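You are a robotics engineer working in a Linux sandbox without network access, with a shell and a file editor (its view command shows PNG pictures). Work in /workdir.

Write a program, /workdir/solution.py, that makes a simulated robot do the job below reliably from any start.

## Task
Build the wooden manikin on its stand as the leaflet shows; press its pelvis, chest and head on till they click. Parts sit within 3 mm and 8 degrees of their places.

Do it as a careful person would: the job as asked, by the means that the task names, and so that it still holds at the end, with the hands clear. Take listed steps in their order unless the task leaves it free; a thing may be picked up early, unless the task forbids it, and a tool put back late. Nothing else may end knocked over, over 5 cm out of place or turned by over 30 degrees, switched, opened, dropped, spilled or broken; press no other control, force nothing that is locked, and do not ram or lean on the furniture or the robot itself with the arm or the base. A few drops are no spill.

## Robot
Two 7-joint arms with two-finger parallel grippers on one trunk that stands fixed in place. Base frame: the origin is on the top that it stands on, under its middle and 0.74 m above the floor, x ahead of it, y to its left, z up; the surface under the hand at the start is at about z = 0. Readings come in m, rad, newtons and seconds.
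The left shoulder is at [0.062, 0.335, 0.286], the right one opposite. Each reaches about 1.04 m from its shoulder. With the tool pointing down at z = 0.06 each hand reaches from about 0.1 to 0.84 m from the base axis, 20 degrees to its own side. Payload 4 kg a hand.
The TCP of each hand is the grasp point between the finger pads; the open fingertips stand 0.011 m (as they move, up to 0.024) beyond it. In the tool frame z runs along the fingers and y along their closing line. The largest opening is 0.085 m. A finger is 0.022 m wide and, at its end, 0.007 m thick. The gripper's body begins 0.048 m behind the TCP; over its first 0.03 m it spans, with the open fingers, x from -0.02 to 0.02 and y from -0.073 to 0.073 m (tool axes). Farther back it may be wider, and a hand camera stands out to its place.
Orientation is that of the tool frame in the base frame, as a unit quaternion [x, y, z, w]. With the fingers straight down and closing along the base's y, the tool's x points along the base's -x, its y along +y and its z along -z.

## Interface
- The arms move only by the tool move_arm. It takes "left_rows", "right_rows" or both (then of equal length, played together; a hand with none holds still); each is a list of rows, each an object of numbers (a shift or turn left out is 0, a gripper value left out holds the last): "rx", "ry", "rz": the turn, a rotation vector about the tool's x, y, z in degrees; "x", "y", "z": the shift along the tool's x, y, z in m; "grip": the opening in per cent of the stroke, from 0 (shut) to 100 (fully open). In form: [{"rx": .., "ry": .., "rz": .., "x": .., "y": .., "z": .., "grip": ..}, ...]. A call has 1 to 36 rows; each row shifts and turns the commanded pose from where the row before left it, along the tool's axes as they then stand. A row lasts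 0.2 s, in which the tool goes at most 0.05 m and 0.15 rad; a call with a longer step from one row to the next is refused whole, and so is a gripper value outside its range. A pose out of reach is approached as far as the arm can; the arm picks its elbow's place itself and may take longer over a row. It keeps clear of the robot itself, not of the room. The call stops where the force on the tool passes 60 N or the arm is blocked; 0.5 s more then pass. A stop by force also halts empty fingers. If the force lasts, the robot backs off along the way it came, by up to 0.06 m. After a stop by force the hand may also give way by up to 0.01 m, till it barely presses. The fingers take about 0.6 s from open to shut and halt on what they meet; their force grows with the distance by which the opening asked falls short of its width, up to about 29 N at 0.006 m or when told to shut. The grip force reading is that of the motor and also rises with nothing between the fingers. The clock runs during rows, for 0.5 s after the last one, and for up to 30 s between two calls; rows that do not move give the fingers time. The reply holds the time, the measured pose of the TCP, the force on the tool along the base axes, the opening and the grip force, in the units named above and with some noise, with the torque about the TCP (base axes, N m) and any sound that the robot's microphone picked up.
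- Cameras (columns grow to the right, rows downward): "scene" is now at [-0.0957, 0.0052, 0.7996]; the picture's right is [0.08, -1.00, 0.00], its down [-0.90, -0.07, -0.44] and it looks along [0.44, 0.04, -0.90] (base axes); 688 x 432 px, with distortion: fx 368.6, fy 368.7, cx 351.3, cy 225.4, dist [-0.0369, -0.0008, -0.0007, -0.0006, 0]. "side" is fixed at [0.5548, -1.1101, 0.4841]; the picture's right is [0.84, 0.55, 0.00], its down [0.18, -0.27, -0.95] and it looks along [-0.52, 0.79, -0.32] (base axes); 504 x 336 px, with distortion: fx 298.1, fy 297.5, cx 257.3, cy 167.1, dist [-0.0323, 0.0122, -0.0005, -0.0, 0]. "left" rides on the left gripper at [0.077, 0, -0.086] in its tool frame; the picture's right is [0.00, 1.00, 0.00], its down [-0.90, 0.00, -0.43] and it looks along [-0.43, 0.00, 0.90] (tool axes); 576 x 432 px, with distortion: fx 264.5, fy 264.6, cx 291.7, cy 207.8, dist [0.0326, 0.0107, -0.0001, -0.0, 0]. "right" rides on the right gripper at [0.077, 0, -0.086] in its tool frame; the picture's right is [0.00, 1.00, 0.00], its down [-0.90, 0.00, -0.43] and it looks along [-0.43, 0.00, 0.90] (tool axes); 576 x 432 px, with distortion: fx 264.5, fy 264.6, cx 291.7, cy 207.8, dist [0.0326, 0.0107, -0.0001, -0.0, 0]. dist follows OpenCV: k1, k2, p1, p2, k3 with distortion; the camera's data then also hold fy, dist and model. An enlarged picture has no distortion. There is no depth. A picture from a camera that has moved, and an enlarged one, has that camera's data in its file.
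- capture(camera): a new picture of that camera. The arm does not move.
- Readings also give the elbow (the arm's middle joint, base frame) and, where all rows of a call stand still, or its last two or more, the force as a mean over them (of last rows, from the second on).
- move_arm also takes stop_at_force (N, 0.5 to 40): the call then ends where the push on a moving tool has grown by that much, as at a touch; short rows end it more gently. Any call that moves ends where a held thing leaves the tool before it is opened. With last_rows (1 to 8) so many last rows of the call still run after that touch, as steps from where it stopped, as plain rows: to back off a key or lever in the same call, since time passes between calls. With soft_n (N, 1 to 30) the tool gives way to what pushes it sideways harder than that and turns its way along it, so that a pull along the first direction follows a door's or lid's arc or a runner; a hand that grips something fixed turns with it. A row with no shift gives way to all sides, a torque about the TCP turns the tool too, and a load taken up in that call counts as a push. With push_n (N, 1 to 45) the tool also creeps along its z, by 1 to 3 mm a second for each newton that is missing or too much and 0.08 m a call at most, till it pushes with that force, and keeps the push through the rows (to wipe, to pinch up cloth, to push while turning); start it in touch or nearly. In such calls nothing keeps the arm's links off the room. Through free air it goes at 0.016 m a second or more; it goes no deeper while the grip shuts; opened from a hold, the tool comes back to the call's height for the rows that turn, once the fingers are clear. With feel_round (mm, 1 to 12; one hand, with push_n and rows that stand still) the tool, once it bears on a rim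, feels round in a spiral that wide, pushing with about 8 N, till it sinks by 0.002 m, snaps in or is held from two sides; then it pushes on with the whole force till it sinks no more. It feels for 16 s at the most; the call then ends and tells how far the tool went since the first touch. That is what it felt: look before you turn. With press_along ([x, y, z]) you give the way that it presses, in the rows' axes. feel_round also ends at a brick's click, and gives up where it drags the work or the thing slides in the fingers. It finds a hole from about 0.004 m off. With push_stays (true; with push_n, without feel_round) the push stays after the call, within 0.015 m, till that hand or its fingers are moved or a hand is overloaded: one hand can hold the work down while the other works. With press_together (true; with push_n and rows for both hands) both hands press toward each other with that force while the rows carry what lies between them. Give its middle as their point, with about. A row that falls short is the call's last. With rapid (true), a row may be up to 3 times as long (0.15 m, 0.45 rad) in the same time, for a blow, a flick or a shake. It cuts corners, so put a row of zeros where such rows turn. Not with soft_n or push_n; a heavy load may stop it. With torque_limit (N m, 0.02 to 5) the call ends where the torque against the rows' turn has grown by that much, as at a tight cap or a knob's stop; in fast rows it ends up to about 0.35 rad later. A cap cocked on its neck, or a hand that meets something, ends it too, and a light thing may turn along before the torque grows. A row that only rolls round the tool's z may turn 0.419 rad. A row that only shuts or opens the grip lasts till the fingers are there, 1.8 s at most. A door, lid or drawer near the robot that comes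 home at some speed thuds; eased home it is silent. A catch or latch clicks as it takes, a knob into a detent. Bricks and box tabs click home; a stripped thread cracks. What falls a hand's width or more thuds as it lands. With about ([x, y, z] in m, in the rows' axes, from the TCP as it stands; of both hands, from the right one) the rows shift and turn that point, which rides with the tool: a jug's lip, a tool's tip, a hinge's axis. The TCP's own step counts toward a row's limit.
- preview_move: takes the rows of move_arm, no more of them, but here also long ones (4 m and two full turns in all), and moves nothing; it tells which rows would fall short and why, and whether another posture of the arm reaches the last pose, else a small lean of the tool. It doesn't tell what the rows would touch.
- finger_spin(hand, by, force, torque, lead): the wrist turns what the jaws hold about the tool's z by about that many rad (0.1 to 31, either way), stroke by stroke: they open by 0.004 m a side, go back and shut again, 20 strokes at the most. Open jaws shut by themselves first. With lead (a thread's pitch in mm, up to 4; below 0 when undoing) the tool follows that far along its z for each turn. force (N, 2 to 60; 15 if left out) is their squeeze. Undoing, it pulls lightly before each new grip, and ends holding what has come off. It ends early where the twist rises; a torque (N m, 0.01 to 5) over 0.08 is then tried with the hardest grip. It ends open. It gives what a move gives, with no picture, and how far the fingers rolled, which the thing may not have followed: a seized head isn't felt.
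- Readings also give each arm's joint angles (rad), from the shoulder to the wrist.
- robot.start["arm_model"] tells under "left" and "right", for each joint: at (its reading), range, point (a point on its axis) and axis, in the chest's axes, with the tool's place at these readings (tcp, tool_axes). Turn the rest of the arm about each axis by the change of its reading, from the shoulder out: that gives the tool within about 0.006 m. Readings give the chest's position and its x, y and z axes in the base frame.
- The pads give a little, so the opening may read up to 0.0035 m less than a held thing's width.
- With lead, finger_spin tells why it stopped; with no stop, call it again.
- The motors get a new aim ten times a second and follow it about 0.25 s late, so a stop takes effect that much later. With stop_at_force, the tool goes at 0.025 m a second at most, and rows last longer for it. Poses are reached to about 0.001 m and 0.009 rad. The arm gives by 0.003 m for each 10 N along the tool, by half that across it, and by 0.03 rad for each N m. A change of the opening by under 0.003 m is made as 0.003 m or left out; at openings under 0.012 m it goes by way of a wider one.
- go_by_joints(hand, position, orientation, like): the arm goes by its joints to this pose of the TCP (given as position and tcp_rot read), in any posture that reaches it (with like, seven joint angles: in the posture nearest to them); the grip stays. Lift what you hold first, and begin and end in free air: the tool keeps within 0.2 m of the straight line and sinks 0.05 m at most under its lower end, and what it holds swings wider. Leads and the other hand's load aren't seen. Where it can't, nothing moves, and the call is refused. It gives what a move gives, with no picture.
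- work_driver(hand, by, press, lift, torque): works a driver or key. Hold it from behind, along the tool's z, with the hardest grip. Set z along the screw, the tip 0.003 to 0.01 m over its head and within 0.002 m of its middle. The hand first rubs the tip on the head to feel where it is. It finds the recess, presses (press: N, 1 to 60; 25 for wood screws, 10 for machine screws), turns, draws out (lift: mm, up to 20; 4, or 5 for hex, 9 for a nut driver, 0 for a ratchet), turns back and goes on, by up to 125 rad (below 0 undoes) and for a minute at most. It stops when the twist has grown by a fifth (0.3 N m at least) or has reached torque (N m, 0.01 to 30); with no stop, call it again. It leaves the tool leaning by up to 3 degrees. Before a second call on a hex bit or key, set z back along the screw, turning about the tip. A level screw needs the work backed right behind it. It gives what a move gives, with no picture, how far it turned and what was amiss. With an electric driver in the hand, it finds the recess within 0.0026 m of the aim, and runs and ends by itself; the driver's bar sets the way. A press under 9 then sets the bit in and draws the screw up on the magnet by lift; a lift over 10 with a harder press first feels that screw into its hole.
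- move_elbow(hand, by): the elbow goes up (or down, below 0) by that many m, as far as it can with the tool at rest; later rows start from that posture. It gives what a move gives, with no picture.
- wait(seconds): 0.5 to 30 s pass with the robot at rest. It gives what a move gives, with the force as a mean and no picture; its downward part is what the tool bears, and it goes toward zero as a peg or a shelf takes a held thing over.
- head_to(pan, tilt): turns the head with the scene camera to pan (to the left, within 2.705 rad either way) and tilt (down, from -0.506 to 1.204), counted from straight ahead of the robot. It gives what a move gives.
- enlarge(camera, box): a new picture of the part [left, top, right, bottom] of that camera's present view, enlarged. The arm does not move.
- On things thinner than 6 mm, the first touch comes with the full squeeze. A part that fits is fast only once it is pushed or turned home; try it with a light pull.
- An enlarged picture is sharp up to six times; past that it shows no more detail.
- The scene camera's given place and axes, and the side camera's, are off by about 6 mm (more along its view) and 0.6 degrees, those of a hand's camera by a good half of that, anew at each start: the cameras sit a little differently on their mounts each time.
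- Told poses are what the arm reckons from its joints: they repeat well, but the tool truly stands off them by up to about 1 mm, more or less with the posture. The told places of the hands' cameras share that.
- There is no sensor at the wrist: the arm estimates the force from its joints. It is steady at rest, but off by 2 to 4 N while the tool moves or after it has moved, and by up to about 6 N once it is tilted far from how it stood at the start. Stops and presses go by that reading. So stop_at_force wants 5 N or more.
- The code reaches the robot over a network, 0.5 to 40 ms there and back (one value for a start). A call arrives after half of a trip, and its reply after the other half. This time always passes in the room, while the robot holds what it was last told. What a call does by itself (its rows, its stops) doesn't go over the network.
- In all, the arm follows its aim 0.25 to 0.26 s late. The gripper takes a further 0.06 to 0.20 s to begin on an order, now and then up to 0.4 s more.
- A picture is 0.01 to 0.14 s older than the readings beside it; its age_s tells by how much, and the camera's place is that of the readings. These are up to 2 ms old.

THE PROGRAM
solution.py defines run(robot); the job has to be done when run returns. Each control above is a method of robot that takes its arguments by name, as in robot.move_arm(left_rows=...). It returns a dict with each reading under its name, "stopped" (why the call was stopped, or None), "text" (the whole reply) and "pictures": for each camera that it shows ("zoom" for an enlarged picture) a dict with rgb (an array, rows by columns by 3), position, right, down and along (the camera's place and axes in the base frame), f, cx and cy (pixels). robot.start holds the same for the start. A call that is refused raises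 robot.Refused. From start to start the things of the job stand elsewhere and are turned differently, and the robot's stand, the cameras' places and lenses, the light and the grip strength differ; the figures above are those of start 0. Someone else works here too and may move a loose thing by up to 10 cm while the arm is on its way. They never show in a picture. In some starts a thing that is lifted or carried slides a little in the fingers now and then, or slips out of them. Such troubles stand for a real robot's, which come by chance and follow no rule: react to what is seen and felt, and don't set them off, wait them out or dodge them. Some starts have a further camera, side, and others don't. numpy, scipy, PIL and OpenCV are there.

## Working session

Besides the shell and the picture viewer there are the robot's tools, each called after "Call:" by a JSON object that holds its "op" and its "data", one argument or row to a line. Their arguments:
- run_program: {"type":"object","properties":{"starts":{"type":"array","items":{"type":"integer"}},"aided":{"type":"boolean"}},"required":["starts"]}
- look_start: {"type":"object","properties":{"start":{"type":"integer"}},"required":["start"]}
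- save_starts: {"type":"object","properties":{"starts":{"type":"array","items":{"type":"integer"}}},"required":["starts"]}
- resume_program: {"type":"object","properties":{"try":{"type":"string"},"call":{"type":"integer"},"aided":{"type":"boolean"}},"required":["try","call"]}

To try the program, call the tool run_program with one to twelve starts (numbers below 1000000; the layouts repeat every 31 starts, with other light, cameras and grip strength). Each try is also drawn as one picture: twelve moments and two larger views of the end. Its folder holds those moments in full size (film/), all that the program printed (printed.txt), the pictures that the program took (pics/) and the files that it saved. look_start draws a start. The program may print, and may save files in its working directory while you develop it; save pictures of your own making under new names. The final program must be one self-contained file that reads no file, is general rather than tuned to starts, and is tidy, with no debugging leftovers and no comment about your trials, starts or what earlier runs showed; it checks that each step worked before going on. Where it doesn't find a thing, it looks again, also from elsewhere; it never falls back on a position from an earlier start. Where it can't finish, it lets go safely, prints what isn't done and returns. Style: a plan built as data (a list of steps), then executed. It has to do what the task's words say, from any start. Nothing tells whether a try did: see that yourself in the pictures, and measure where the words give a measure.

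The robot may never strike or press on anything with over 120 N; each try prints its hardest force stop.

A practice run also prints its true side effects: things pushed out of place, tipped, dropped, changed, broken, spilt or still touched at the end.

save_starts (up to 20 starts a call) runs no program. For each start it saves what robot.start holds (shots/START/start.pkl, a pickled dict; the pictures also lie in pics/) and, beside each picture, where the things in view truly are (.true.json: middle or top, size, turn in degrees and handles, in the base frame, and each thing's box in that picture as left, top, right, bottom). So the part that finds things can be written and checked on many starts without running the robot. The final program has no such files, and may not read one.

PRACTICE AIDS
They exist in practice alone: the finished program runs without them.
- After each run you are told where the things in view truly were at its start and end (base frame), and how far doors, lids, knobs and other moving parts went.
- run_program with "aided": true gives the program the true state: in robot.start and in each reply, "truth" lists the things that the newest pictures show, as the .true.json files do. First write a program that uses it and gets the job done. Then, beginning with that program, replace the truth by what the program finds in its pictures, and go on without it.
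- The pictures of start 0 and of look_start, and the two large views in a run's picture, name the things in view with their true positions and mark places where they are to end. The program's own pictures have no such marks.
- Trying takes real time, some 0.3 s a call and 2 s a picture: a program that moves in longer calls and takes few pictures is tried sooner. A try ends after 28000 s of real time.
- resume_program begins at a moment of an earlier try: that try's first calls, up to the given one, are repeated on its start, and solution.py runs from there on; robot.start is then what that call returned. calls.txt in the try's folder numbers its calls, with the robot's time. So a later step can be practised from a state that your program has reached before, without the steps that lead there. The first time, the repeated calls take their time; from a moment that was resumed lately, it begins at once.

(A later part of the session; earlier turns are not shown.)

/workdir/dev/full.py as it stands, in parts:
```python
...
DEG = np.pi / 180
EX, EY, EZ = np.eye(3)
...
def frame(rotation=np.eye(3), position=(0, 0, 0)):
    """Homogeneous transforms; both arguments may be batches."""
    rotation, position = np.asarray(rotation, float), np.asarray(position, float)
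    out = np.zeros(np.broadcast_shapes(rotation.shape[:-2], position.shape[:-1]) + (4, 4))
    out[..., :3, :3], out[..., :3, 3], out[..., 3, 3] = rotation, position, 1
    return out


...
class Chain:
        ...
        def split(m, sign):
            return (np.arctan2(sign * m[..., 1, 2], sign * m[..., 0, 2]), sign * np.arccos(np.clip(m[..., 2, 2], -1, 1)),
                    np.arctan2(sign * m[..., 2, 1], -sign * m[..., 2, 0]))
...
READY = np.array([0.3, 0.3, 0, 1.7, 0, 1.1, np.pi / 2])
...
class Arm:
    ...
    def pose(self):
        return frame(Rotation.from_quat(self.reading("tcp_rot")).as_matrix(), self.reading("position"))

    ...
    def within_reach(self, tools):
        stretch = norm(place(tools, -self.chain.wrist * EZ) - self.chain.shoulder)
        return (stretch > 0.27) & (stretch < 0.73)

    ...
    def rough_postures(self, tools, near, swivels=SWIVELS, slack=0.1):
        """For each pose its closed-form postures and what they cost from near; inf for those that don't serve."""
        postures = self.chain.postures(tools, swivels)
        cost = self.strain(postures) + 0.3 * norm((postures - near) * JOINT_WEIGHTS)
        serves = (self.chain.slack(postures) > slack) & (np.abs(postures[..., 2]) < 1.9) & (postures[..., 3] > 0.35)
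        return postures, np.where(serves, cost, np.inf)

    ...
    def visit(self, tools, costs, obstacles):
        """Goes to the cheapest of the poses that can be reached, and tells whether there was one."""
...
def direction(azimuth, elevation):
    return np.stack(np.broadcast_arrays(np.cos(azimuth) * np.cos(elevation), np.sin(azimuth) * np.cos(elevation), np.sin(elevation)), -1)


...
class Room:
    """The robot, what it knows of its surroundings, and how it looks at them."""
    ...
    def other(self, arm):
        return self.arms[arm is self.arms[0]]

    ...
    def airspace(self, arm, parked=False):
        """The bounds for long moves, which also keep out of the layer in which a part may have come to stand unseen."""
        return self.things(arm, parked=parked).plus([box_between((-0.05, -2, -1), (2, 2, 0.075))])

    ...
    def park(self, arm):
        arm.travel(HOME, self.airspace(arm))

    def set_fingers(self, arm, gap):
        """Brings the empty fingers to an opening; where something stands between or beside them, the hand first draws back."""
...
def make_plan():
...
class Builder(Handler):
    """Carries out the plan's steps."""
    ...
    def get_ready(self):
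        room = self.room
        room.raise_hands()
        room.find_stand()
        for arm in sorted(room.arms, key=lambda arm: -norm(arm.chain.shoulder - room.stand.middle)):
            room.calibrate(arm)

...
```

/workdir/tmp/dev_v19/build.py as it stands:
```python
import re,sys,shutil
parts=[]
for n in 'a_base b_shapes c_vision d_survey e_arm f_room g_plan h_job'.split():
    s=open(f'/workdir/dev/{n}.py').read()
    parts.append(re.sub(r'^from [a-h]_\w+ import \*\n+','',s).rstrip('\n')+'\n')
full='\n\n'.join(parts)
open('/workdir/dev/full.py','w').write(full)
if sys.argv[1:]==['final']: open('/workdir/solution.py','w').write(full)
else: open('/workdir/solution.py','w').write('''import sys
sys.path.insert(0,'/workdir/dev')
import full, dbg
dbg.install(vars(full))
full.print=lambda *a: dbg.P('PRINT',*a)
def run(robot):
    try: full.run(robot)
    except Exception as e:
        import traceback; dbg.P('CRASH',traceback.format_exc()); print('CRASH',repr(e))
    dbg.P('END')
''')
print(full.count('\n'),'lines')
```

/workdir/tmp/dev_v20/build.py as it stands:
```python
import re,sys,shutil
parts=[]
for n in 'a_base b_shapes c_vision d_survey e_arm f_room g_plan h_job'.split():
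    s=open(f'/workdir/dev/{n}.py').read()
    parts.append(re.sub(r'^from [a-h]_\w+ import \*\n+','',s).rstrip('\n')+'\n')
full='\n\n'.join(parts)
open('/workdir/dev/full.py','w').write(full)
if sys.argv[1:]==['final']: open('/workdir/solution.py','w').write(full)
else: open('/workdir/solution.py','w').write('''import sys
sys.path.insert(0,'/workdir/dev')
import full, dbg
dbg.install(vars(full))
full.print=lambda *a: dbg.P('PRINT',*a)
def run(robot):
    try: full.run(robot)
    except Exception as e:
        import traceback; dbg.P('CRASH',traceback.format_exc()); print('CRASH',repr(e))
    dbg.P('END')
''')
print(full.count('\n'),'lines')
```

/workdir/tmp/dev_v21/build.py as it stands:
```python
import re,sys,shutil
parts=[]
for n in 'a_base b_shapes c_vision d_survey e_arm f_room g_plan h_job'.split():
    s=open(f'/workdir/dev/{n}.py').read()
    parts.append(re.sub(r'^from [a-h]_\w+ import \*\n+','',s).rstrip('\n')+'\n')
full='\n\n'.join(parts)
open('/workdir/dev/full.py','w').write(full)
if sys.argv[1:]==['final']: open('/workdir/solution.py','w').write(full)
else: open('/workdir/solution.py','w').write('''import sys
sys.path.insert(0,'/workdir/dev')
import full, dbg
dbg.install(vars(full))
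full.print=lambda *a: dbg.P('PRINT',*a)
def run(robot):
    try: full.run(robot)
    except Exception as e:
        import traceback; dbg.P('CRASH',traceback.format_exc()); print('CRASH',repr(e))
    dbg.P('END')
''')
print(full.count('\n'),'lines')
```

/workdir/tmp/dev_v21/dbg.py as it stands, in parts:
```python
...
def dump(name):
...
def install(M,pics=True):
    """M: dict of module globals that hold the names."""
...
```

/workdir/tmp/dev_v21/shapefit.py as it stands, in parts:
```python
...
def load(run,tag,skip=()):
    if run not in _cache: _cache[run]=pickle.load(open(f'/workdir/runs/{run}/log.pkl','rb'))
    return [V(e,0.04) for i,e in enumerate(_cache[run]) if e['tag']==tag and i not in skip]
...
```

```bash
cd /workdir && tail -c +29001 dev/h_job.py; cat dev/dbg.py; cat tmp/res.sh
```

```text
 not all(self.check_seat(step, []) for step in list(self.placed) if step.kind is FOREARM):
            raise Trouble("a part has left its place")

    def leave(self):
        for arm in self.room.arms:
            self.room.park(arm)

    def recover(self):
        """After a trouble: frees the hands and looks at everything anew; also for the stand, if the first part has failed there."""
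        self.free_hands()
        if self.plan[0] in self.done:
            self.review()
            if self.clicks and not self.placed:
                self.clicks, self.done = {}, set()
            else:
                self.survey()

    def give_up(self):
        """Sets down what is held if that can be done, and says what is left."""
        for action in (self.free_hands, self.free_hands, self.leave):
            try:
                action()
            except MISHAPS as trouble:
                print(f"While letting go: {trouble}.")
        print("Not done: " + "; ".join(str(step) for step in self.pending()) + ".")

    def work(self):
        troubles, upset = Counter(), False
        while self.pending():
            step = self.pending()[0]
            try:
                if upset:
                    self.recover()
                    upset = False
                else:
                    step.do(self)
                    self.done.add(step)
            except MISHAPS as trouble:
                print(f"Trouble at '{step}': {trouble}.")
                troubles[step] += 1
                upset = True
                if troubles[step] > PATIENCE:
                    return self.give_up()
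        print("The manikin is built.")


def run(robot):
    Builder(Room(robot), make_plan()).work()
"""Development wrapper: logs calls and fits."""
import sys,time,pickle,traceback,functools,os
sys.path.insert(0,'/workdir/tmp')
import numpy as np, cv2
cv2.setNumThreads(1)
from mont import mont
np.set_printoptions(precision=2,suppress=True,linewidth=200)
T0=time.time(); F=None; DEPTH=[0]; N=[0]; NF=[0]; STATE={}
def P(*a):
    global F
    if F is None: F=open('log.txt','w')
    print(f'{time.time()-T0:5.0f} c{N[0]:<4d}'+' '*DEPTH[0],*a,file=F,flush=True)
def short(x):
    if hasattr(x,'hand') and hasattr(x,'chain'): return x.hand
    if hasattr(x,'kind') and hasattr(x,'middle'): return f'{x.kind.name}@{x.middle*1e3}'
    if type(x).__name__ in('Put','Press'): return str(x)
    if type(x).__name__=='Grasp':
        t=x.part.pose@np.linalg.inv(x.grip)
        return f'G({x.arm.hand} {short(x.part)} w{x.width*1e3:.1f} gap{x.gap*1e3:.1f} cost{x.cost:.1f} z{t[:3,2]} rise{x.target.rise*1e3:.0f})'
    if type(x).__name__=='Shove': return f'S({x.arm.hand} {x.way[2][:3,3]*1e3} -> {x.end[:3,3]*1e3} z{x.way[2][:3,2]})'
    if isinstance(x,float): return '%.4f'%x
    return ''
def dump(name):
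    M=STATE['M']; b=STATE.get('builder')
    if b is None: return
    class Pk(pickle.Pickler):
        def persistent_id(s,o):
            if isinstance(o,M['Kind']): return o.name
            if o is b.room.link.robot: return 'robot'
            if isinstance(o,np.ndarray) and o.ndim==3 and o.dtype==np.uint8: return 'img'
            if isinstance(o,M['Chore']): return 'chore'+o.words
    os.makedirs('states',exist_ok=True); Pk(open(f'states/{name}.pkl','wb')).dump(b)
def load(M,path,robot=None):
    kinds={k.name:k for k in M['KINDS']+(M['STAND'],)}; kinds.update({'chore'+s.words:s for s in M['make_plan']() if isinstance(s,M['Chore'])})
    class Up(pickle.Unpickler):
        def persistent_load(s,p): return robot if p=='robot' else np.zeros((1,1,3),np.uint8) if p=='img' else kinds[p]
        def find_class(s,mod,name):
            if mod=='full':
                o=M[name.split('.')[0]]
                for n in name.split('.')[1:]: o=getattr(o,n)
                return o
            return super().find_class(mod,name)
    b=Up(open(path,'rb')).load()
    b.lost=getattr(b,'lost',[])
    if not hasattr(b.room,'missed'): b.room.missed=[]
    for a in b.room.arms: a.width=getattr(a,'width',0.005)
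    for a in b.room.arms: a.column[:,3]=np.where(a.column[:,2]<0.2,0.059,0.064)
    if robot is not None: b.room.link.state.update(robot.start)
    return b
def trace(cls,name):
    f=getattr(cls,name)
    @functools.wraps(f)
    def g(self,*a,**k):
        if name in('put','press','inspect','recover'): STATE['builder']=self; dump('s%d'%N[0])
        P(name,*[short(x) for x in a]); DEPTH[0]+=1
        try: return f(self,*a,**k)
        except Exception as e:
            if not getattr(e,'told',0):
                e.told=1; P('!!',type(e).__name__,e)
                if type(e).__name__ not in('Trouble','NoWay'): P(traceback.format_exc())
                dump('t%d'%N[0])
            raise
        finally: DEPTH[0]-=1
    setattr(cls,name,g)
def install(M,pics=True):
    """M: dict of module globals that hold the names."""
    STATE['M']=M; Link=M['Link']; call=Link.call
    def call2(self,control,**k):
        N[0]+=1; STATE['link']=self
        try: r=call(self,control,**k)
        except Exception as e:
            P('  > REFUSED',control,e,{a:(np.array(b) if isinstance(b,list) and not a.endswith('rows') else '') for a,b in k.items()},k.get('hand'),np.array(self.state.get(str(k.get('hand'))+'_joint angles')),np.array(self.state.get(str(k.get('hand'))+'_position'))); raise
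        odd=[l for l in r.get('text','').split('\n') if not l.startswith(('left_','right_','chest','head','t:','heard','stopped')) and 'joints allow' not in l] if control in('move_arm','go_by_joints') else []
        if odd: P('   ODD',odd)
        snd=[l for l in r.get('text','').split('\n') if 'heard' in l.lower()]
        if 'feel_round' in k: P('   TEXT',{a:b for a,b in r.items() if not a.startswith(('left','right','chest','head','pictures','text','truth'))},[l for l in r['text'].split('\n') if not l.startswith(('left','right','chest','head'))])
        if r.get('stopped') or snd or 'stop_at_force' in k or 'push_n' in k:
            h=k.get('hand') or ('left' if 'left_rows' in k else 'right')
            P('  >',control,h,{a:b for a,b in k.items() if not a.endswith('rows') and a not in('position','orientation','like')},r.get('stopped'),snd,'pos',np.array(r[h+'_position'])*1e3,'F',np.array(r[h+'_contact_force']))
        return r
    Link.call=call2
    for c,names in (('Room','find_stand calibrate survey'),('Handler','pick check_load bring let_go set_down put_aside free_hands shove'),('Builder','choose sight settle thread seat put press recover inspect review check_seat reopen note')):
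        for n in names.split():
            if n in vars(M[c]): trace(M[c],n)
    B=M['Builder']; hl=B.height_left
    def hl2(self,arm,step,bearers):
        r=hl(self,arm,step,bearers); P('height_left %.1f'%(r*1e3),'exact',arm.exact_pose()[:3,3]*1e3); return r
    B.height_left=hl2
    H=M['Handler']; cl=H.check_load
    def cl2(self,arm):
        a=arm.load; cl(self,arm); b=arm.load; R=arm.pose[:3,:3]
        d=1e3*R@(b.middle-a.middle); r=np.degrees(M['offset'](b.pose,a.pose)[3:])
        if np.linalg.norm(d)>1.5 or np.linalg.norm(r)>4: P('SLID',a.kind.name,d,r)
    H.check_load=cl2
    R=M['Room']; sv=R.survey; ov=R.overview; got=[]
    def ov2(self,*a):
        v=ov(self,*a); got.extend(v); return v
    def sv2(self,wanted):
        got.clear(); sv(self,wanted); P('found',len(self.loose),'of',len(wanted),'views',len(got),[k.name for k in set(wanted) if wanted.count(k)>sum(b.kind is k for b in self.loose)])
        K=M['KINDS']; STATE['ns']=STATE.get('ns',0)+1
        pickle.dump(dict(views=[dict(rgb=v.rgb,f=v.focal,cx=v.centre[0],cy=v.centre[1],pose=v.pose,tint=v.tint,screens=v.screens) for v in got] if STATE['ns']>1 else [],stand=self.stand.pose,
          wanted=[K.index(k) for k in wanted],loose=[(K.index(b.kind),b.pose) for b in self.loose],built=[(K.index(b.kind),b.pose) for b in self.built],boards=self.boards,clutter=self.clutter,unseen=self.unseen,furniture=self.furniture),open('sv%d.pkl'%STATE['ns'],'wb'))
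    wt=R.watch
    def wt2(self,arm,*a):
        v=wt(self,arm,*a)
        if v is None: P('NOVIEW',arm.hand); dump('w%d'%N[0])
        return v
    R.watch=wt2
    R.survey=sv2; R.overview=ov2
    st=B.settle
    def st2(self,arm,goal,play):
        n=N[0]; r=st(self,arm,goal,play); P('settled in',(N[0]-n-1)//2-1,'miss',1e3*(goal[:3,3]-M['place'](r,arm.load.pose[:3,3])),'rot',np.degrees(M['offset'](goal,r@arm.load.pose)[3:]),'exact',arm.exact_pose()[:3,3]*1e3); return r
    B.settle=st2
    fit=M['fit']; offset=M['offset']
    def fit2(views,bodies,spreads,*a,**k):
        r=fit(views,bodies,spreads,*a,**k)
        r.first=list(bodies); who=sys._getframe(1).f_code.co_name
        if who in('identify','match_marks'): return r
        if not QUIET[0]: show(r,bodies,who)
        return r
    lk=M['likeliest']; QUIET=[0]
    def lk2(fits):
        got=[]
        def each():
            for f in fits: got.append(f); yield f
        QUIET[0]=1
        try: r=lk(each())
        finally: QUIET[0]=0
        who=sys._getframe(1).f_code.co_name
        show(got[0],got[0].first,who)
        if r is not got[0]: show(r,got[0].first,who+' ALT%d/%d'%([g is r for g in got].index(True),len(got)))
        return r
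    M['likeliest']=lk2
    def show(r,bodies,who):
        views=r.views
        NF[0]+=1
        P(f'fit{NF[0]}',who,' | '.join(f'{b.kind.name} d{np.round(1e3*(n.middle-b.middle),1)} r{np.round(np.degrees(offset(n.pose,b.pose)[3:]),1)} '+','.join('%d-%d/%d'%(h,m,c) for h,m,c in zip(r.hits[:,i],r.misses[:,i],r.counts[:,i]))+' a%.2f'%r.accord(i) for i,(b,n) in enumerate(zip(bodies,r.bodies))),
          'doubt %.3f'%(1e3*r.doubt(r.bodies[0].pose[:3,3])) if len(bodies)>1 else '')
        if pics and views:
            ims=[]
            for v in r.views:
                im=v.rgb[...,::-1].copy(); im=(255*(im/255.)**0.7).astype(np.uint8)
                for b in r.bodies:
                    tr=M['mark_outline'] if b.kind is M['STAND'] else M['outline']
                    p,_=tr(v,b,np.zeros(im.shape[:2],np.uint8))
                    if len(p):
                        hid=M['hidden'](v.pose[:3,3],p,v.screens)
                        for q,h in zip(v.project(p),hid): cv2.circle(im,tuple((q.clip(-1e4,1e4)*16).astype(int).tolist()),16,(255,0,0) if h else (0,255,0),-1,cv2.LINE_AA,4)
                ims.append(im)
            os.makedirs('fits',exist_ok=True); mont(ims,len(ims),f'fits/{NF[0]}.jpg',size=(480,400))
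    M['fit']=fit2
#!/bin/bash
# res.sh run state [rngskip] [stop after n more steps]: write a solution.py that resumes from a dumped state
python /workdir/dev/build.py
cat > /workdir/solution.py <<X
import sys
sys.path.insert(0,'/workdir/dev')
import full, dbg
dbg.install(vars(full))
full.print=lambda *a: dbg.P('PRINT',*a)
def run(robot):
    b=dbg.load(vars(full),'/workdir/runs/$1/states/$2.pkl',robot)
    for arm in b.room.arms: arm.aim=arm.pose
    b.room.rng.random(${3:-0})
    n=len(b.done)+${4:-99}; pending=full.Builder.pending
    full.Builder.pending=lambda self: pending(self) if len(self.done)<n else []
    try: b.work()
    except Exception as e:
        import traceback; dbg.P('CRASH',traceback.format_exc()); print('CRASH',repr(e))
    dbg.P('END')
X
```

```bash
cd /workdir && ls runs | tail -14; ls runs/038_start73 | head -20; sed -n '790,835p' runs/038_start73/calls.txt | cut -c1-220; cat runs/038_start73/printed.txt | head -30
```

```text
036_start54
037_start54
038_start68
038_start69
038_start70
038_start71
038_start72
038_start73
038_start74
038_start75
038_start76
038_start77
038_start78
038_start79
calls.txt
film
film.png
pics
printed.txt
solution.py
790 1373.6 s enlarge
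791 1374.7 s move_arm
792 1376.0 s move_arm
793 1377.6 s move_arm
794 1378.6 s move_arm
795 1379.6 s move_arm
796 1381.1 s move_arm
797 1382.0 s move_arm
798 1383.3 s move_arm
799 1384.9 s move_arm
800 1398.0 s go_by_joints
801 1401.5 s go_by_joints
802 1401.5 s enlarge
803 1404.3 s go_by_joints
804 1406.5 s go_by_joints
805 1419.0 s go_by_joints
806 1419.1 s enlarge
807 1419.1 s enlarge
808 1426.7 s go_by_joints
809 1426.7 s enlarge
810 1426.7 s enlarge
811 1429.8 s go_by_joints
812 1429.8 s enlarge
813 1429.9 s enlarge
814 1438.9 s go_by_joints
815 1438.9 s enlarge
816 1439.0 s enlarge
817 1442.6 s go_by_joints
818 1446.1 s go_by_joints
819 1449.6 s go_by_joints
820 1452.9 s go_by_joints
821 1453.0 s enlarge
822 1453.0 s enlarge
823 1454.1 s go_by_joints
824 1463.2 s go_by_joints
825 1463.2 s enlarge
826 1463.2 s enlarge
827 1464.3 s go_by_joints
828 1466.6 s go_by_joints
829 1466.7 s enlarge
830 1466.7 s enlarge
831 1467.8 s go_by_joints
832 1475.5 s go_by_joints
833 1475.6 s enlarge
834 1475.6 s enlarge
835 1505.9 s go_by_joints
Trouble at 'put on the head': the head does not lie as it seemed to.
Trouble at 'put on the right upper arm': the right hand was stopped: stopped in row 3 (right hand): the held thing left the tool; the commanded pose is now the measured one.
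Trouble at 'put on the right upper arm': no upper arm is to be seen.
Trouble at 'put on the right upper arm': no upper arm is to be seen.
Trouble at 'put on the right upper arm': no upper arm is to be seen.
Trouble at 'put on the right upper arm': no upper arm is to be seen.
Trouble at 'put on the right upper arm': no upper arm is to be seen.
Trouble at 'put on the right upper arm': no upper arm is to be seen.
Trouble at 'put on the right upper arm': no upper arm is to be seen.
Trouble at 'put on the right upper arm': no upper arm is to be seen.
Trouble at 'put on the right upper arm': no upper arm is to be seen.
Trouble at 'put on the right upper arm': no upper arm is to be seen.
Not done: put on the right upper arm; put on the left forearm; put on the right forearm; look the figure over; take the hands away.
```

```bash
cd /workdir && cat dev/c_vision.py | sed -n 1,140p; grep -n "def hand_balls" -A32 dev/b_shapes.py
```

```text
from b_shapes import *


# ---------------------------------------------------------------- measuring in pictures

@dataclass(eq=False)
class Body:
    """A thing of some kind at a pose."""
    kind: Kind
    pose: np.ndarray

    @property
    def middle(self):
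        return place(self.pose, self.kind.middle)

    @property
    def skin(self):
        return apply(self.pose, self.kind.skin)


def told_pose(picture):
    axes = np.c_[picture["right"], picture["down"], picture["along"]]
    return frame(Rotation.from_matrix(axes).as_matrix(), picture["position"])


def sample(image, pixels):
    pixels = np.asarray(pixels, np.float32)
    return cv2.remap(image, pixels[..., 0], pixels[..., 1], cv2.INTER_LINEAR, borderMode=cv2.BORDER_REPLICATE)


def hidden(eye, points, balls, margin=0.0015):
    """Which points lie behind one of the spheres, as seen from the eye."""
    to, radii = balls[:, :3] - eye, balls[:, 3] + margin
    outside = norm(to) > radii + 0.01
    to, radii = to[outside], radii[outside]
    along = unit(points - eye) @ to.T
    crossed = np.sum(to ** 2, 1) - along ** 2 < radii ** 2
    return (crossed & (along > 0) & (along - radii < norm(points - eye)[:, None])).any(1)


class View:
    """An undistorted picture, where it was taken from, and the spheres that may have stood in its way."""

    def __init__(self, picture, pose, tint, screens):
        self.rgb, self.focal, self.centre = picture["rgb"], picture["f"], np.array([picture["cx"], picture["cy"]])
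        self.pose, self.tint, self.screens = pose, tint, screens
        self.size = np.array(self.rgb.shape[1::-1])

    @property
    def channels(self):
        return cv2.split(cv2.GaussianBlur(self.rgb.astype(np.float32), (0, 0), 0.8))

    @cached_property
    def light(self):
        return np.log(sum(self.channels) / 3 + 8)

    @property
    def hues(self):
        """Red against blue and red against green, counted from the table's colour."""
        red, green, blue = (np.log(channel + 8) for channel in self.channels)
        return red - blue - np.float32(self.tint[0]), red - green - np.float32(self.tint[1])

    @cached_property
    def wood(self):
        glare = np.clip((self.channels[0] - 225) / 25, 0, 1)
        return np.clip((self.hues[0] * (1 + glare) - 0.12) / 0.32, 0, 1)

    @cached_property
    def warmth(self):
        red, _, blue = self.channels
        return red - blue * np.float32(np.exp(self.tint[0] + 0.05))

    @cached_property
    def open(self):
        """1 where the robot does not block the view of the table."""
        pixels = np.stack(np.meshgrid(*(np.linspace(0, n - 1, n // 6) for n in self.size)), -1)
        rays = np.c_[(pixels.reshape(-1, 2) - self.centre) / self.focal, np.ones(pixels.size // 2)] @ self.pose[:3, :3].T
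        eye = self.pose[:3, 3]
        blocked = hidden(eye, eye + rays * (eye[2] / np.maximum(-rays[:, 2:], 0.05)), self.screens, 0.003)
        blocked = cv2.resize(blocked.reshape(pixels.shape[:2]).astype(np.float32), tuple(self.size))
        return (blocked < 0.05).astype(np.float32)

    def within(self, pose):
        """The same view in the axes of a pose."""
        view, back = copy(self), inverse(pose)
        view.pose, view.screens = back @ self.pose, np.c_[apply(back, self.screens[:, :3]), self.screens[:, 3]]
        return view

    def project(self, points):
        local = apply(inverse(self.pose), points)
        return local[..., :2] / np.maximum(local[..., 2:], 0.01) * self.focal + self.centre

    def shows(self, points, border=5):
        pixels = self.project(points)
        return ((pixels > border) & (pixels < self.size - 1 - border)).all(-1)

    def pixel_size(self, point):
        return abs(place(inverse(self.pose), point)[2]) / self.focal

    def flatten(self, image, grid, height):
        """The image as it lies on a level plane; 0 outside the picture."""
        camera = np.array([[self.focal, 0, self.centre[0]], [0, self.focal, self.centre[1]], [0, 0, 1]])
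        plane = np.array([[0, grid.step, grid.low[0]], [grid.step, 0, grid.low[1]], [0, 0, height], [0, 0, 1]])
        return cv2.warpPerspective(image, camera @ inverse(self.pose)[:3] @ plane, grid.shape[::-1],
                                   flags=cv2.INTER_LINEAR | cv2.WARP_INVERSE_MAP)

    def silhouette(self, bodies):
        mask = np.zeros(self.rgb.shape[:2], np.uint8)
        for body in bodies:
            if self.shows(body.middle[None], -body.kind.radius / self.pixel_size(body.middle))[0]:
                for piece in body.kind.pieces:
                    hull = cv2.convexHull(self.project(apply(body.pose, piece)).astype(np.float32))
                    cv2.fillConvexPoly(mask, np.round(hull * 16).astype(np.int32), 1, shift=4)
        return mask


class Grid:
    """A level raster: rows run along x, columns along y."""

    def __init__(self, low, high, step):
        self.low, self.step = np.array(low[:2]), step
        self.shape = tuple(int(n) + 1 for n in (np.array(high[:2]) - self.low) / step)

    def point(self, cells):
        return self.low + np.asarray(cells) * self.step


def outline(view, body, covered):
    """Points of a part's outline and their outward normals in the picture, where no wood lies beside them."""
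    points, normals = [], []
    spacing = max(2.5, 0.0008 / view.pixel_size(body.middle))
    for piece in body.kind.pieces:
        corners = apply(body.pose, piece)
        pixels = view.project(corners)
        ring = cv2.convexHull(pixels.astype(np.float32), returnPoints=False)[:, 0]
        ring = np.r_[ring, ring[0]]
        sides = np.diff(pixels[ring], axis=0)
        run = np.r_[0, np.cumsum(norm(sides))]
        at = np.arange(spacing / 2, min(run[-1], 4000), spacing)
        side = np.searchsorted(run, at) - 1
175:def hand_balls(gap):
176-    """Spheres (x, y, z, radius) that cover the gripper and its camera, in the tool's axes."""
177-    return hand_balls_at(round(min(max(gap, 0), 0.085) / MM * 2) / 2)
178-
179-
180-@cache
181:def hand_balls_at(gap_mm):
182-    pad, tip = gap_mm / 2, finger_reach(gap_mm * MM) / MM
183-    swing = np.arcsin(37 / 57.5) - np.arcsin((pad - 5.7) / 57.5)
184-    knuckle = (30.6 + 31.8 * np.cos(swing - 0.13), -84 + 31.8 * np.sin(swing - 0.13))
185-    finger = [(x, pad + 3.7, tip - back, 3.9) for x in (-7.3, -2.4, 2.4, 7.3) for back in (3.8, 8.5, 13.5, 19, 25, 31)]
186-    finger += [(x, pad + y, tip - 1.3, 1.3) for x in (-9.7, 9.7) for y in (1.3, 5.7)]
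187-    finger += [(x, pad + y, tip - back, r) for x in (-6, 6) for y, back, r in ((7, 22, 6.5), (10, 32, 8.5), (15, 42, 10))]
188-    finger += [(x, y, z, 8.5) for x in (-11, 11) for y, z in np.linspace((pad + 7.2, tip - 44.5), (12.7, -77.5), 4)]
189-    finger += [(x, y, z, 10) for x in (-6, 6) for y, z in np.linspace((pad + 25, tip - 51), knuckle, 4)]
190-    body = [(0, 0, -70, 20), (0, 23, -84, 24), (0, -23, -84, 24), (0, 0, -118, 44), (80, 0, -96, 22), (55, 0, -112, 15)]
191-    body += [(0, 0, z, 48) for z in range(-150, -300, -35)]
192-    body += [(-39, y, z, 16) for y in (-9, 9) for z in (-90, -106)]
193-    body += [(x, y, -148, 21) for x in (42, 63) for y in (-28, 0, 28)]
194-    finger = np.array(finger)
195-    return np.concatenate([finger, finger * (1, -1, 1, 1), body]) * MM
196-
197-
198-def carried_balls(kind, grip):
199-    return np.c_[apply(grip, kind.balls[:, :3]), kind.balls[:, 3]]
```

```bash
cd /workdir && python dev/build.py && cat > solution.py <<'X'
import sys
sys.path.insert(0,'/workdir/dev')
import full, dbg
from full import *
dbg.install(vars(full))
def run(robot):
    b=full.Builder(full.Room(robot),full.make_plan()); b.get_ready(); b.done.add(b.plan[0]); dbg.STATE['builder']=b; dbg.dump('ready')
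    room=b.room
    col=np.array([0.062,-0.335,0])
    for arm in room.arms:
        room.park(room.other(arm))
        room.set_fingers(arm,0)
        for az,tilt in ((0,45),(0,25),(40,45),(40,65)):
            out=direction(az*DEG,0)
            z=-(np.cos(tilt*DEG)*EZ+np.sin(tilt*DEG)*out)
            tools=[]
            for s in (1,-1):
                y=s*np.cross(EZ,out); x=np.cross(y,z)
                tools.append(frame(np.c_[x,y,z],col+0.13*out+0.12*EZ))
            tools=np.array(tools)
            ok=arm.visit(tools,np.zeros(2),room.airspace(arm))
            print(arm.hand,az,tilt,'reached',ok)
            if not ok: continue
            R=arm.pose[:3,:3]
            d=R.T@(-0.10*EZ); e=R.T@(-0.005*out)
            rows=[dict(zip('xyz',d.tolist()))]+[dict(zip('xyz',e.tolist()))]*18
            r=robot.preview_move(**{arm.hand+'_rows':rows})
            print([l for l in r['text'].split('\n') if not l.startswith(('left_','right_','chest','head'))])
X
```

```text
2494 lines
```

Call:
{"op": "run_program", "data": {
  "starts": [73]
}}

```text
start 73: the program ran to its end; ended at 169 s after 50 calls; force stops 0; side effects: none; picture: runs/039_start73/film.png
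truly, at the start (base frame, m): manikin foot middle [0.394, 0.199, 0.016], turned -26.0 degrees; manikin shin middle [0.423, -0.149, 0.036], turned -176.0 degrees; manikin thigh middle [0.176, 0.313, 0.036], turned -177.0 degrees; manikin foot middle [0.404, 0.006, 0.016], turned 22.0 degrees; manikin shin middle [0.145, -0.077, 0.036], turned 106.0 degrees; manikin thigh middle [0.273, -0.379, 0.05], turned -79.0 degrees; manikin waist middle [0.144, 0.165, 0.009], turned -59.0 degrees; manikin upper arm middle [0.252, 0.313, 0.008], turned -23.0 degrees; manikin forearm middle [0.246, -0.266, 0.052], turned -111.0 degrees; manikin upper arm middle [0.147, -0.344, 0.015], turned -80.0 degrees; manikin forearm middle [0.22, -0.331, 0.052], turned -111.0 degrees; manikin pelvis middle [0.116, 0.206, 0.013], turned -42.0 degrees; manikin chest middle [0.122, -0.192, 0.017], turned 33.0 degrees; manikin head middle [0.421, -0.068, 0.014], turned 55.0 degrees; manikin leaflet middle [0.595, -0.058, 0.133], turned -87.0 degrees; peg board middle [0.283, 0.18, 0.021], turned -90.0 degrees
truly, at the end (base frame, m): manikin foot middle [0.394, 0.199, 0.016], turned -26.0 degrees; manikin shin middle [0.423, -0.149, 0.036], turned -176.0 degrees; manikin thigh middle [0.176, 0.313, 0.036], turned -177.0 degrees; manikin foot middle [0.404, 0.006, 0.016], turned 22.0 degrees; manikin shin middle [0.145, -0.077, 0.036], turned 106.0 degrees; manikin thigh middle [0.273, -0.379, 0.05], turned -79.0 degrees; manikin waist middle [0.144, 0.165, 0.009], turned -59.0 degrees; manikin upper arm middle [0.252, 0.313, 0.008], turned -23.0 degrees; manikin forearm middle [0.246, -0.266, 0.052], turned -111.0 degrees; manikin upper arm middle [0.147, -0.344, 0.015], turned -80.0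 degrees; manikin forearm middle [0.22, -0.331, 0.052], turned -111.0 degrees; manikin pelvis middle [0.116, 0.206, 0.013], turned -42.0 degrees; manikin chest middle [0.122, -0.192, 0.017], turned 33.0 degrees; manikin head middle [0.421, -0.068, 0.014], turned 55.0 degrees; acrylic pane middle [0.33, -0.68, 0.053], turned -90.0 degrees; window mount middle [0.37, -0.68, 0.053], turned -90.0 degrees
left 0 45 reached False
left 0 25 reached False
left 40 45 reached False
left 40 65 reached False
right 0 45 reached False
right 0 25 reached False
right 40 45 reached False
right 40 65 reached False
```

```bash
cd /workdir && tail -3 runs/039_start73/calls.txt; cat > solution.py <<'X'
import sys
sys.path.insert(0,'/workdir/dev')
import full, dbg
from full import *
dbg.install(vars(full))
def run(robot):
    b=dbg.load(vars(full),'/workdir/runs/039_start73/states/ready.pkl',robot)
    room=b.room
    for arm in room.arms: arm.aim=arm.pose
    col=np.array([0.062,-0.335,0])
    for arm in room.arms:
        room.park(room.other(arm))
        room.set_fingers(arm,0)
        for az,tilt in ((0,45),(0,25),(40,45),(40,65),(70,50)):
            out=direction(az*DEG,0)
            z=-(np.cos(tilt*DEG)*EZ+np.sin(tilt*DEG)*out)
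            tools=[]
            for s in (1,-1):
                y=s*np.cross(EZ,out); x=np.cross(y,z)
                tools.append(frame(np.c_[x,y,z],col+0.17*out+0.18*EZ))
            tools=np.array(tools)
            print('within',arm.within_reach(tools),arm.rough_postures(tools,READY)[1].min(1))
            ok=arm.visit(tools,np.zeros(2),room.airspace(arm))
            print(arm.hand,az,tilt,'reached',ok,arm.pose[:3,0].round(2))
            if not ok: continue
            R=arm.pose[:3,:3]
            d=R.T@(-0.155*EZ-0.04*out); e=R.T@(-0.005*out)
            rows=[dict(zip('xyz',d.tolist()))]+[dict(zip('xyz',e.tolist()))]*18
            r=robot.preview_move(**{arm.hand+'_rows':rows})
            print([l for l in r['text'].split('\n') if not l.startswith(('left_','right_','chest','head'))])
X
```

```text
48 165.4 s go_by_joints
49 167.2 s move_arm
50 168.9 s move_arm
```

Call:
{"op": "resume_program", "data": {
  "try": "039_start73",
  "call": 49
}}

```text
start 73: the program ran to its end; ended at 204 s after 20 calls; force stops 0; side effects: none; picture: runs/040_start73/film.png
truly, at the start (base frame, m): manikin foot middle [0.394, 0.199, 0.016], turned -26.0 degrees; manikin shin middle [0.423, -0.149, 0.036], turned -176.0 degrees; manikin thigh middle [0.176, 0.313, 0.036], turned -177.0 degrees; manikin foot middle [0.404, 0.006, 0.016], turned 22.0 degrees; manikin shin middle [0.145, -0.077, 0.036], turned 106.0 degrees; manikin thigh middle [0.273, -0.379, 0.05], turned -79.0 degrees; manikin waist middle [0.144, 0.165, 0.009], turned -59.0 degrees; manikin upper arm middle [0.252, 0.313, 0.008], turned -23.0 degrees; manikin forearm middle [0.246, -0.266, 0.052], turned -111.0 degrees; manikin upper arm middle [0.147, -0.344,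 0.015], turned -80.0 degrees; manikin forearm middle [0.22, -0.331, 0.052], turned -111.0 degrees; manikin pelvis middle [0.116, 0.206, 0.013], turned -42.0 degrees; manikin chest middle [0.122, -0.192, 0.017], turned 33.0 degrees; manikin head middle [0.421, -0.068, 0.014], turned 55.0 degrees; manikin leaflet middle [0.595, -0.058, 0.133], turned -87.0 degrees; peg board middle [0.283, 0.18, 0.021], turned -90.0 degrees
truly, at the end (base frame, m): manikin foot middle [0.394, 0.199, 0.016], turned -26.0 degrees; manikin shin middle [0.423, -0.149, 0.036], turned -176.0 degrees; manikin thigh middle [0.176, 0.313, 0.036], turned -177.0 degrees; manikin foot middle [0.404, 0.006, 0.016], turned 22.0 degrees; manikin shin middle [0.145, -0.077, 0.036], turned 106.0 degrees; manikin thigh middle [0.273, -0.379, 0.05], turned -79.0 degrees; manikin waist middle [0.144, 0.165, 0.009], turned -59.0 degrees; manikin upper arm middle [0.252, 0.313, 0.008], turned -23.0 degrees; manikin forearm middle [0.246, -0.266, 0.052], turned -111.0 degrees; manikin upper arm middle [0.147, -0.344, 0.015], turned -80.0 degrees; manikin forearm middle [0.22, -0.331, 0.052], turned -111.0 degrees; manikin pelvis middle [0.116, 0.206, 0.013], turned -42.0 degrees; manikin chest middle [0.122, -0.192, 0.017], turned 33.0 degrees; manikin head middle [0.421, -0.068, 0.014], turned 55.0 degrees; peg board middle [0.249, -0.264, 0.021], turned -111.0 degrees; manikin stand middle [0.25, -0.01, 0.086], turned -90.0 degrees
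within [False False] [inf inf]
left 0 45 reached False [ 0.93 -0.36 -0.  ]
within [False False] [inf inf]
left 0 25 reached False [ 0.93 -0.36 -0.  ]
within [ True  True] [0.42 0.53]
left 40 45 reached True [-0.54 -0.45  0.71]
["left hand would fall short: row 15, 16, 17, 18, 19 (row 15: the arm would meet the robot's body; short by 0.004 m and 0.0 rad; no clear posture reaches the last pose from here)"]
within [ True  True] [0.5  0.57]
left 40 65 reached False [-0.54 -0.45  0.71]
within [ True  True] [0.92 0.88]
left 70 50 reached True [-0.22 -0.6   0.77]
["left hand would fall short: row 15, 16, 17, 18, 19 (row 15: the arm would meet the robot's body; short by 0.005 m and 0.0 rad; no clear posture reaches the last pose from here)"]
within [ True  True] [0.79 0.22]
right 0 45 reached True [ 0.71  0.   -0.71]
["right hand would fall short: row 15, 16, 17, 18, 19 (row 15: the arm would meet the robot's body; short by 0.004 m and 0.0 rad; no clear posture reaches the last pose from here)"]
within [ True  True] [1.08 0.25]
right 0 25 reached True [ 0.91  0.   -0.42]
['right hand would fall short: row 8, 9, 10, 11, 12, 13, 14, 15, 16, 17, 18, 19 (row 8: joint 4 at its end (1 is at the shoulder); short by 0.005 m and 0.0 rad; no clear posture reaches the last pose from here)']
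within [ True  True] [0.69 0.23]
right 40 45 reached True [ 0.54  0.45 -0.71]
["right hand would fall short: row 15, 16, 17, 18, 19 (row 15: the arm would meet the robot's body; short by 0.004 m and 0.0 rad; no clear posture reaches the last pose from here)"]
within [ True  True] [0.61 0.27]
right 40 65 reached False [ 0.54  0.45 -0.71]
within [ True  True] [0.67 0.34]
right 70 50 reached True [ 0.22  0.61 -0.76]
["right hand would fall short: row 15, 16, 17, 18, 19 (row 15: the arm would meet the robot's body; short by 0.005 m and 0.0 rad; no clear posture reaches the last pose from here)"]
```

```bash
cd /workdir && ls runs/038_start73/pics | sed -n '1,5p;$p'; ls runs/038_start73/pics | grep -E '^(80[2-9]|8[1-3][0-9])_' | grep png | tr '\n' ' '; ls runs/040_start73/film runs/040_start73/pics | head -30; cat tmp/mont.py
```

```text
000_left.json
000_left.png
000_right.json
000_right.png
000_scene.json
997_zoom.png
802_zoom.png 812_zoom.png 813_zoom.png 815_zoom.png 823_zoom.png 826_zoom.png 831_zoom.png 833_zoom.png runs/040_start73/film:
00_0s.png
01_18s.png
02_39s.png
03_60s.png
04_77s.png
05_94s.png
06_101s.png
07_117s.png
08_143s.png
09_168s.png
10_191s.png
11_204s.png
import sys,cv2,numpy as np
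def mont(files,cols,out,scale=1.0,size=None):
    ims=[cv2.imread(f) if isinstance(f,str) else f for f in files]
    if size is None: size=(int(max(i.shape[1] for i in ims)*scale),int(max(i.shape[0] for i in ims)*scale))
    o=[]
    for i in ims:
        s=min(size[0]/i.shape[1],size[1]/i.shape[0])
        j=cv2.resize(i,(int(i.shape[1]*s),int(i.shape[0]*s)),interpolation=cv2.INTER_AREA if s<1 else cv2.INTER_CUBIC)
        c=np.zeros((size[1],size[0],3),np.uint8); c[:j.shape[0],:j.shape[1]]=j; o.append(c)
    while len(o)%cols: o.append(np.zeros_like(o[0]))
    cv2.imwrite(out,np.vstack([np.hstack(o[k:k+cols]) for k in range(0,len(o),cols)]))
if __name__=='__main__':
    mont(sys.argv[4:],int(sys.argv[2]),sys.argv[1],float(sys.argv[3]))ls: cannot access 'runs/040_start73/pics': No such file or directory
```

View /workdir/start0/pics/000_side.png

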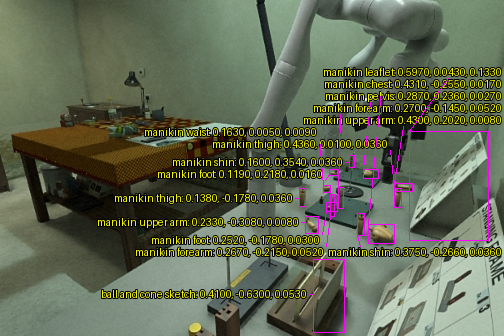

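```bash
cd /workdir && cd runs/038_start73/pics && python ../../../tmp/mont.py /workdir/tmp/m.png 3 0.8 $(ls | grep -E '^8[0-9][0-9]_' | grep png | head -12); ls | grep -E '^8[0-9][0-9]_' | grep png | head -12
```

```text
801_zoom.png
802_zoom.png
812_zoom.png
813_zoom.png
815_zoom.png
823_zoom.png
826_zoom.png
831_zoom.png
833_zoom.png
841_zoom.png
842_zoom.png
844_zoom.png
```

View /workdir/tmp/m.png

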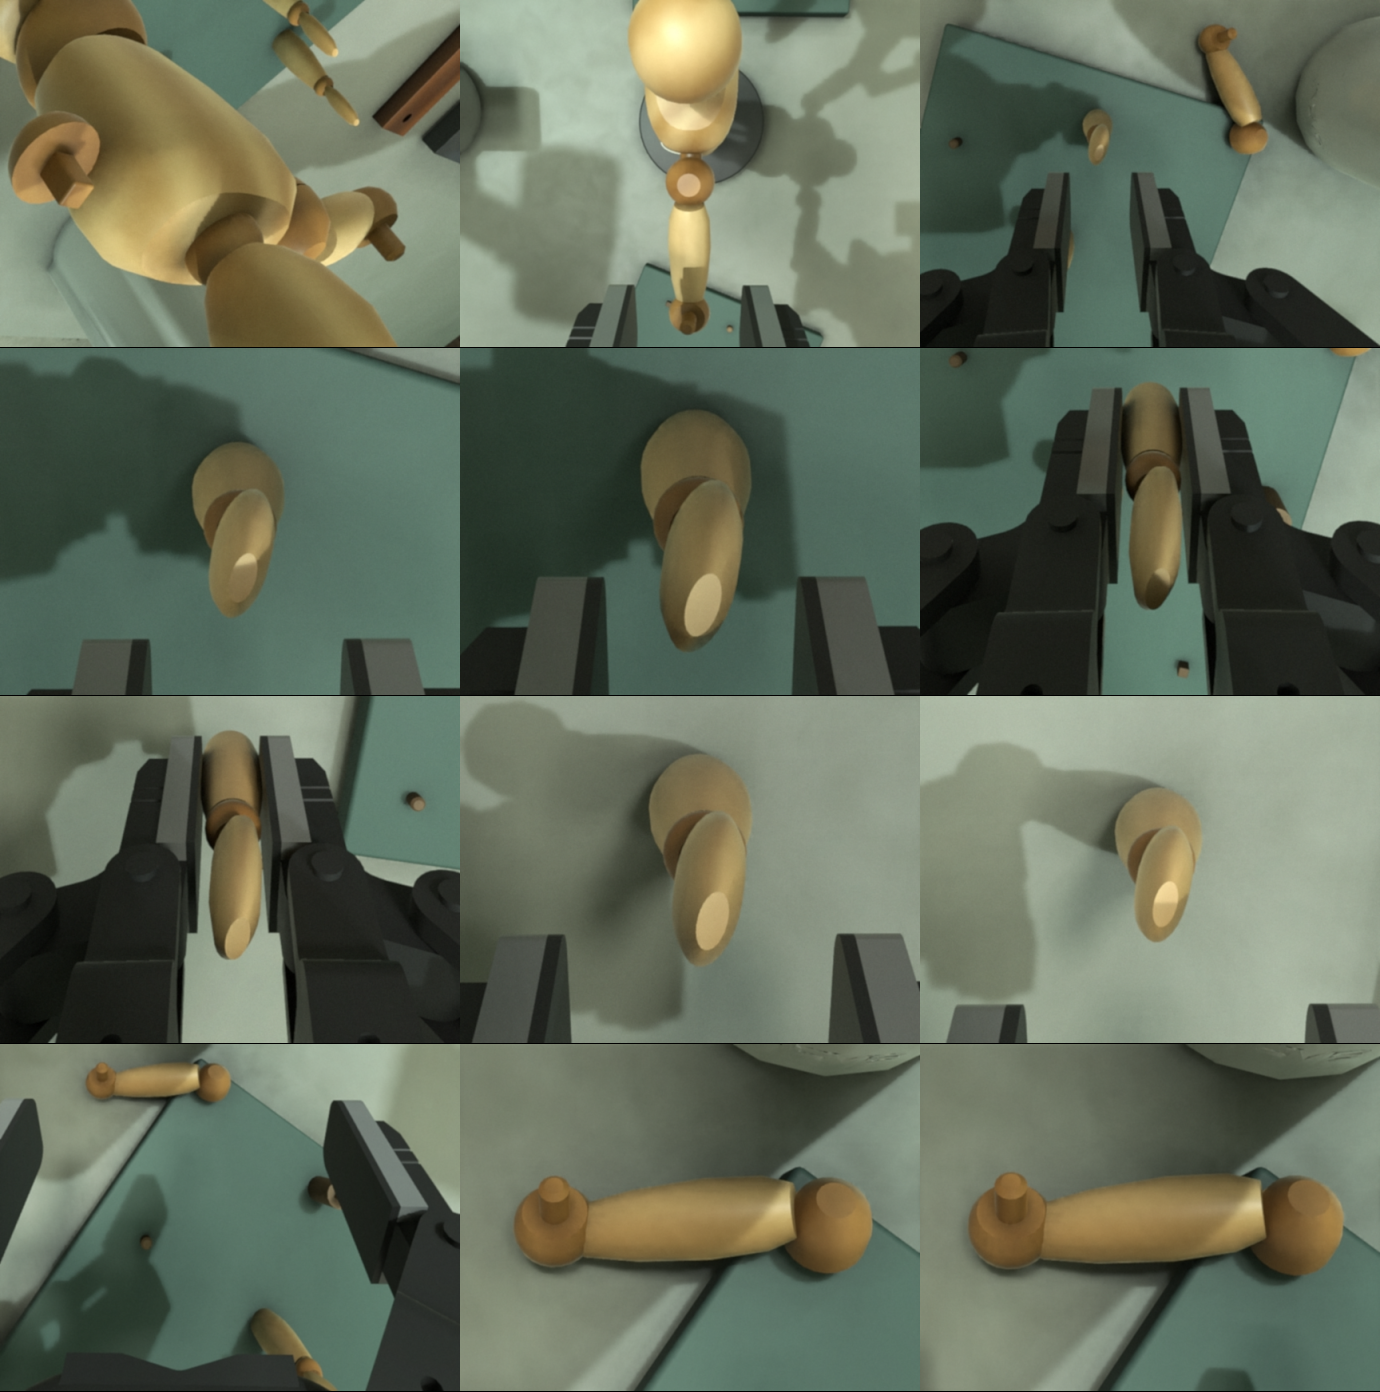

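```bash
cd /workdir && cd runs/038_start73/pics && L=$(ls | grep -E '^8[0-9][0-9]_' | grep png | sed -n '13,28p'); echo $L; python ../../../tmp/mont.py /workdir/tmp/m.png 4 0.6 $L; grep -n "Arm.column\|\.column" /workdir/dev/[a-h]_*.py
```

```text
856_zoom.png 860_zoom.png 861_zoom.png 864_zoom.png 865_zoom.png 867_zoom.png 868_zoom.png 870_zoom.png 871_zoom.png 876_zoom.png 877_zoom.png 880_zoom.png 881_zoom.png 884_zoom.png 885_zoom.png 888_zoom.png
/workdir/dev/e_arm.py:173:        self.column = np.array([(*self.chain.shoulder[:2], z, 0.059 if z < 0.2 else 0.064) for z in np.linspace(0, self.chain.shoulder[2], 12)])
/workdir/dev/e_arm.py:226:                               np.c_[links, np.full(len(links), 0.058)], self.column])
/workdir/dev/f_room.py:67:        balls = np.concatenate([MAST, arm.column, self.other(arm).balls(HOME if parked else None)])
/workdir/dev/f_room.py:107:        screens = np.concatenate([MAST, arm.column, self.other(arm).balls(fine=True)])
```

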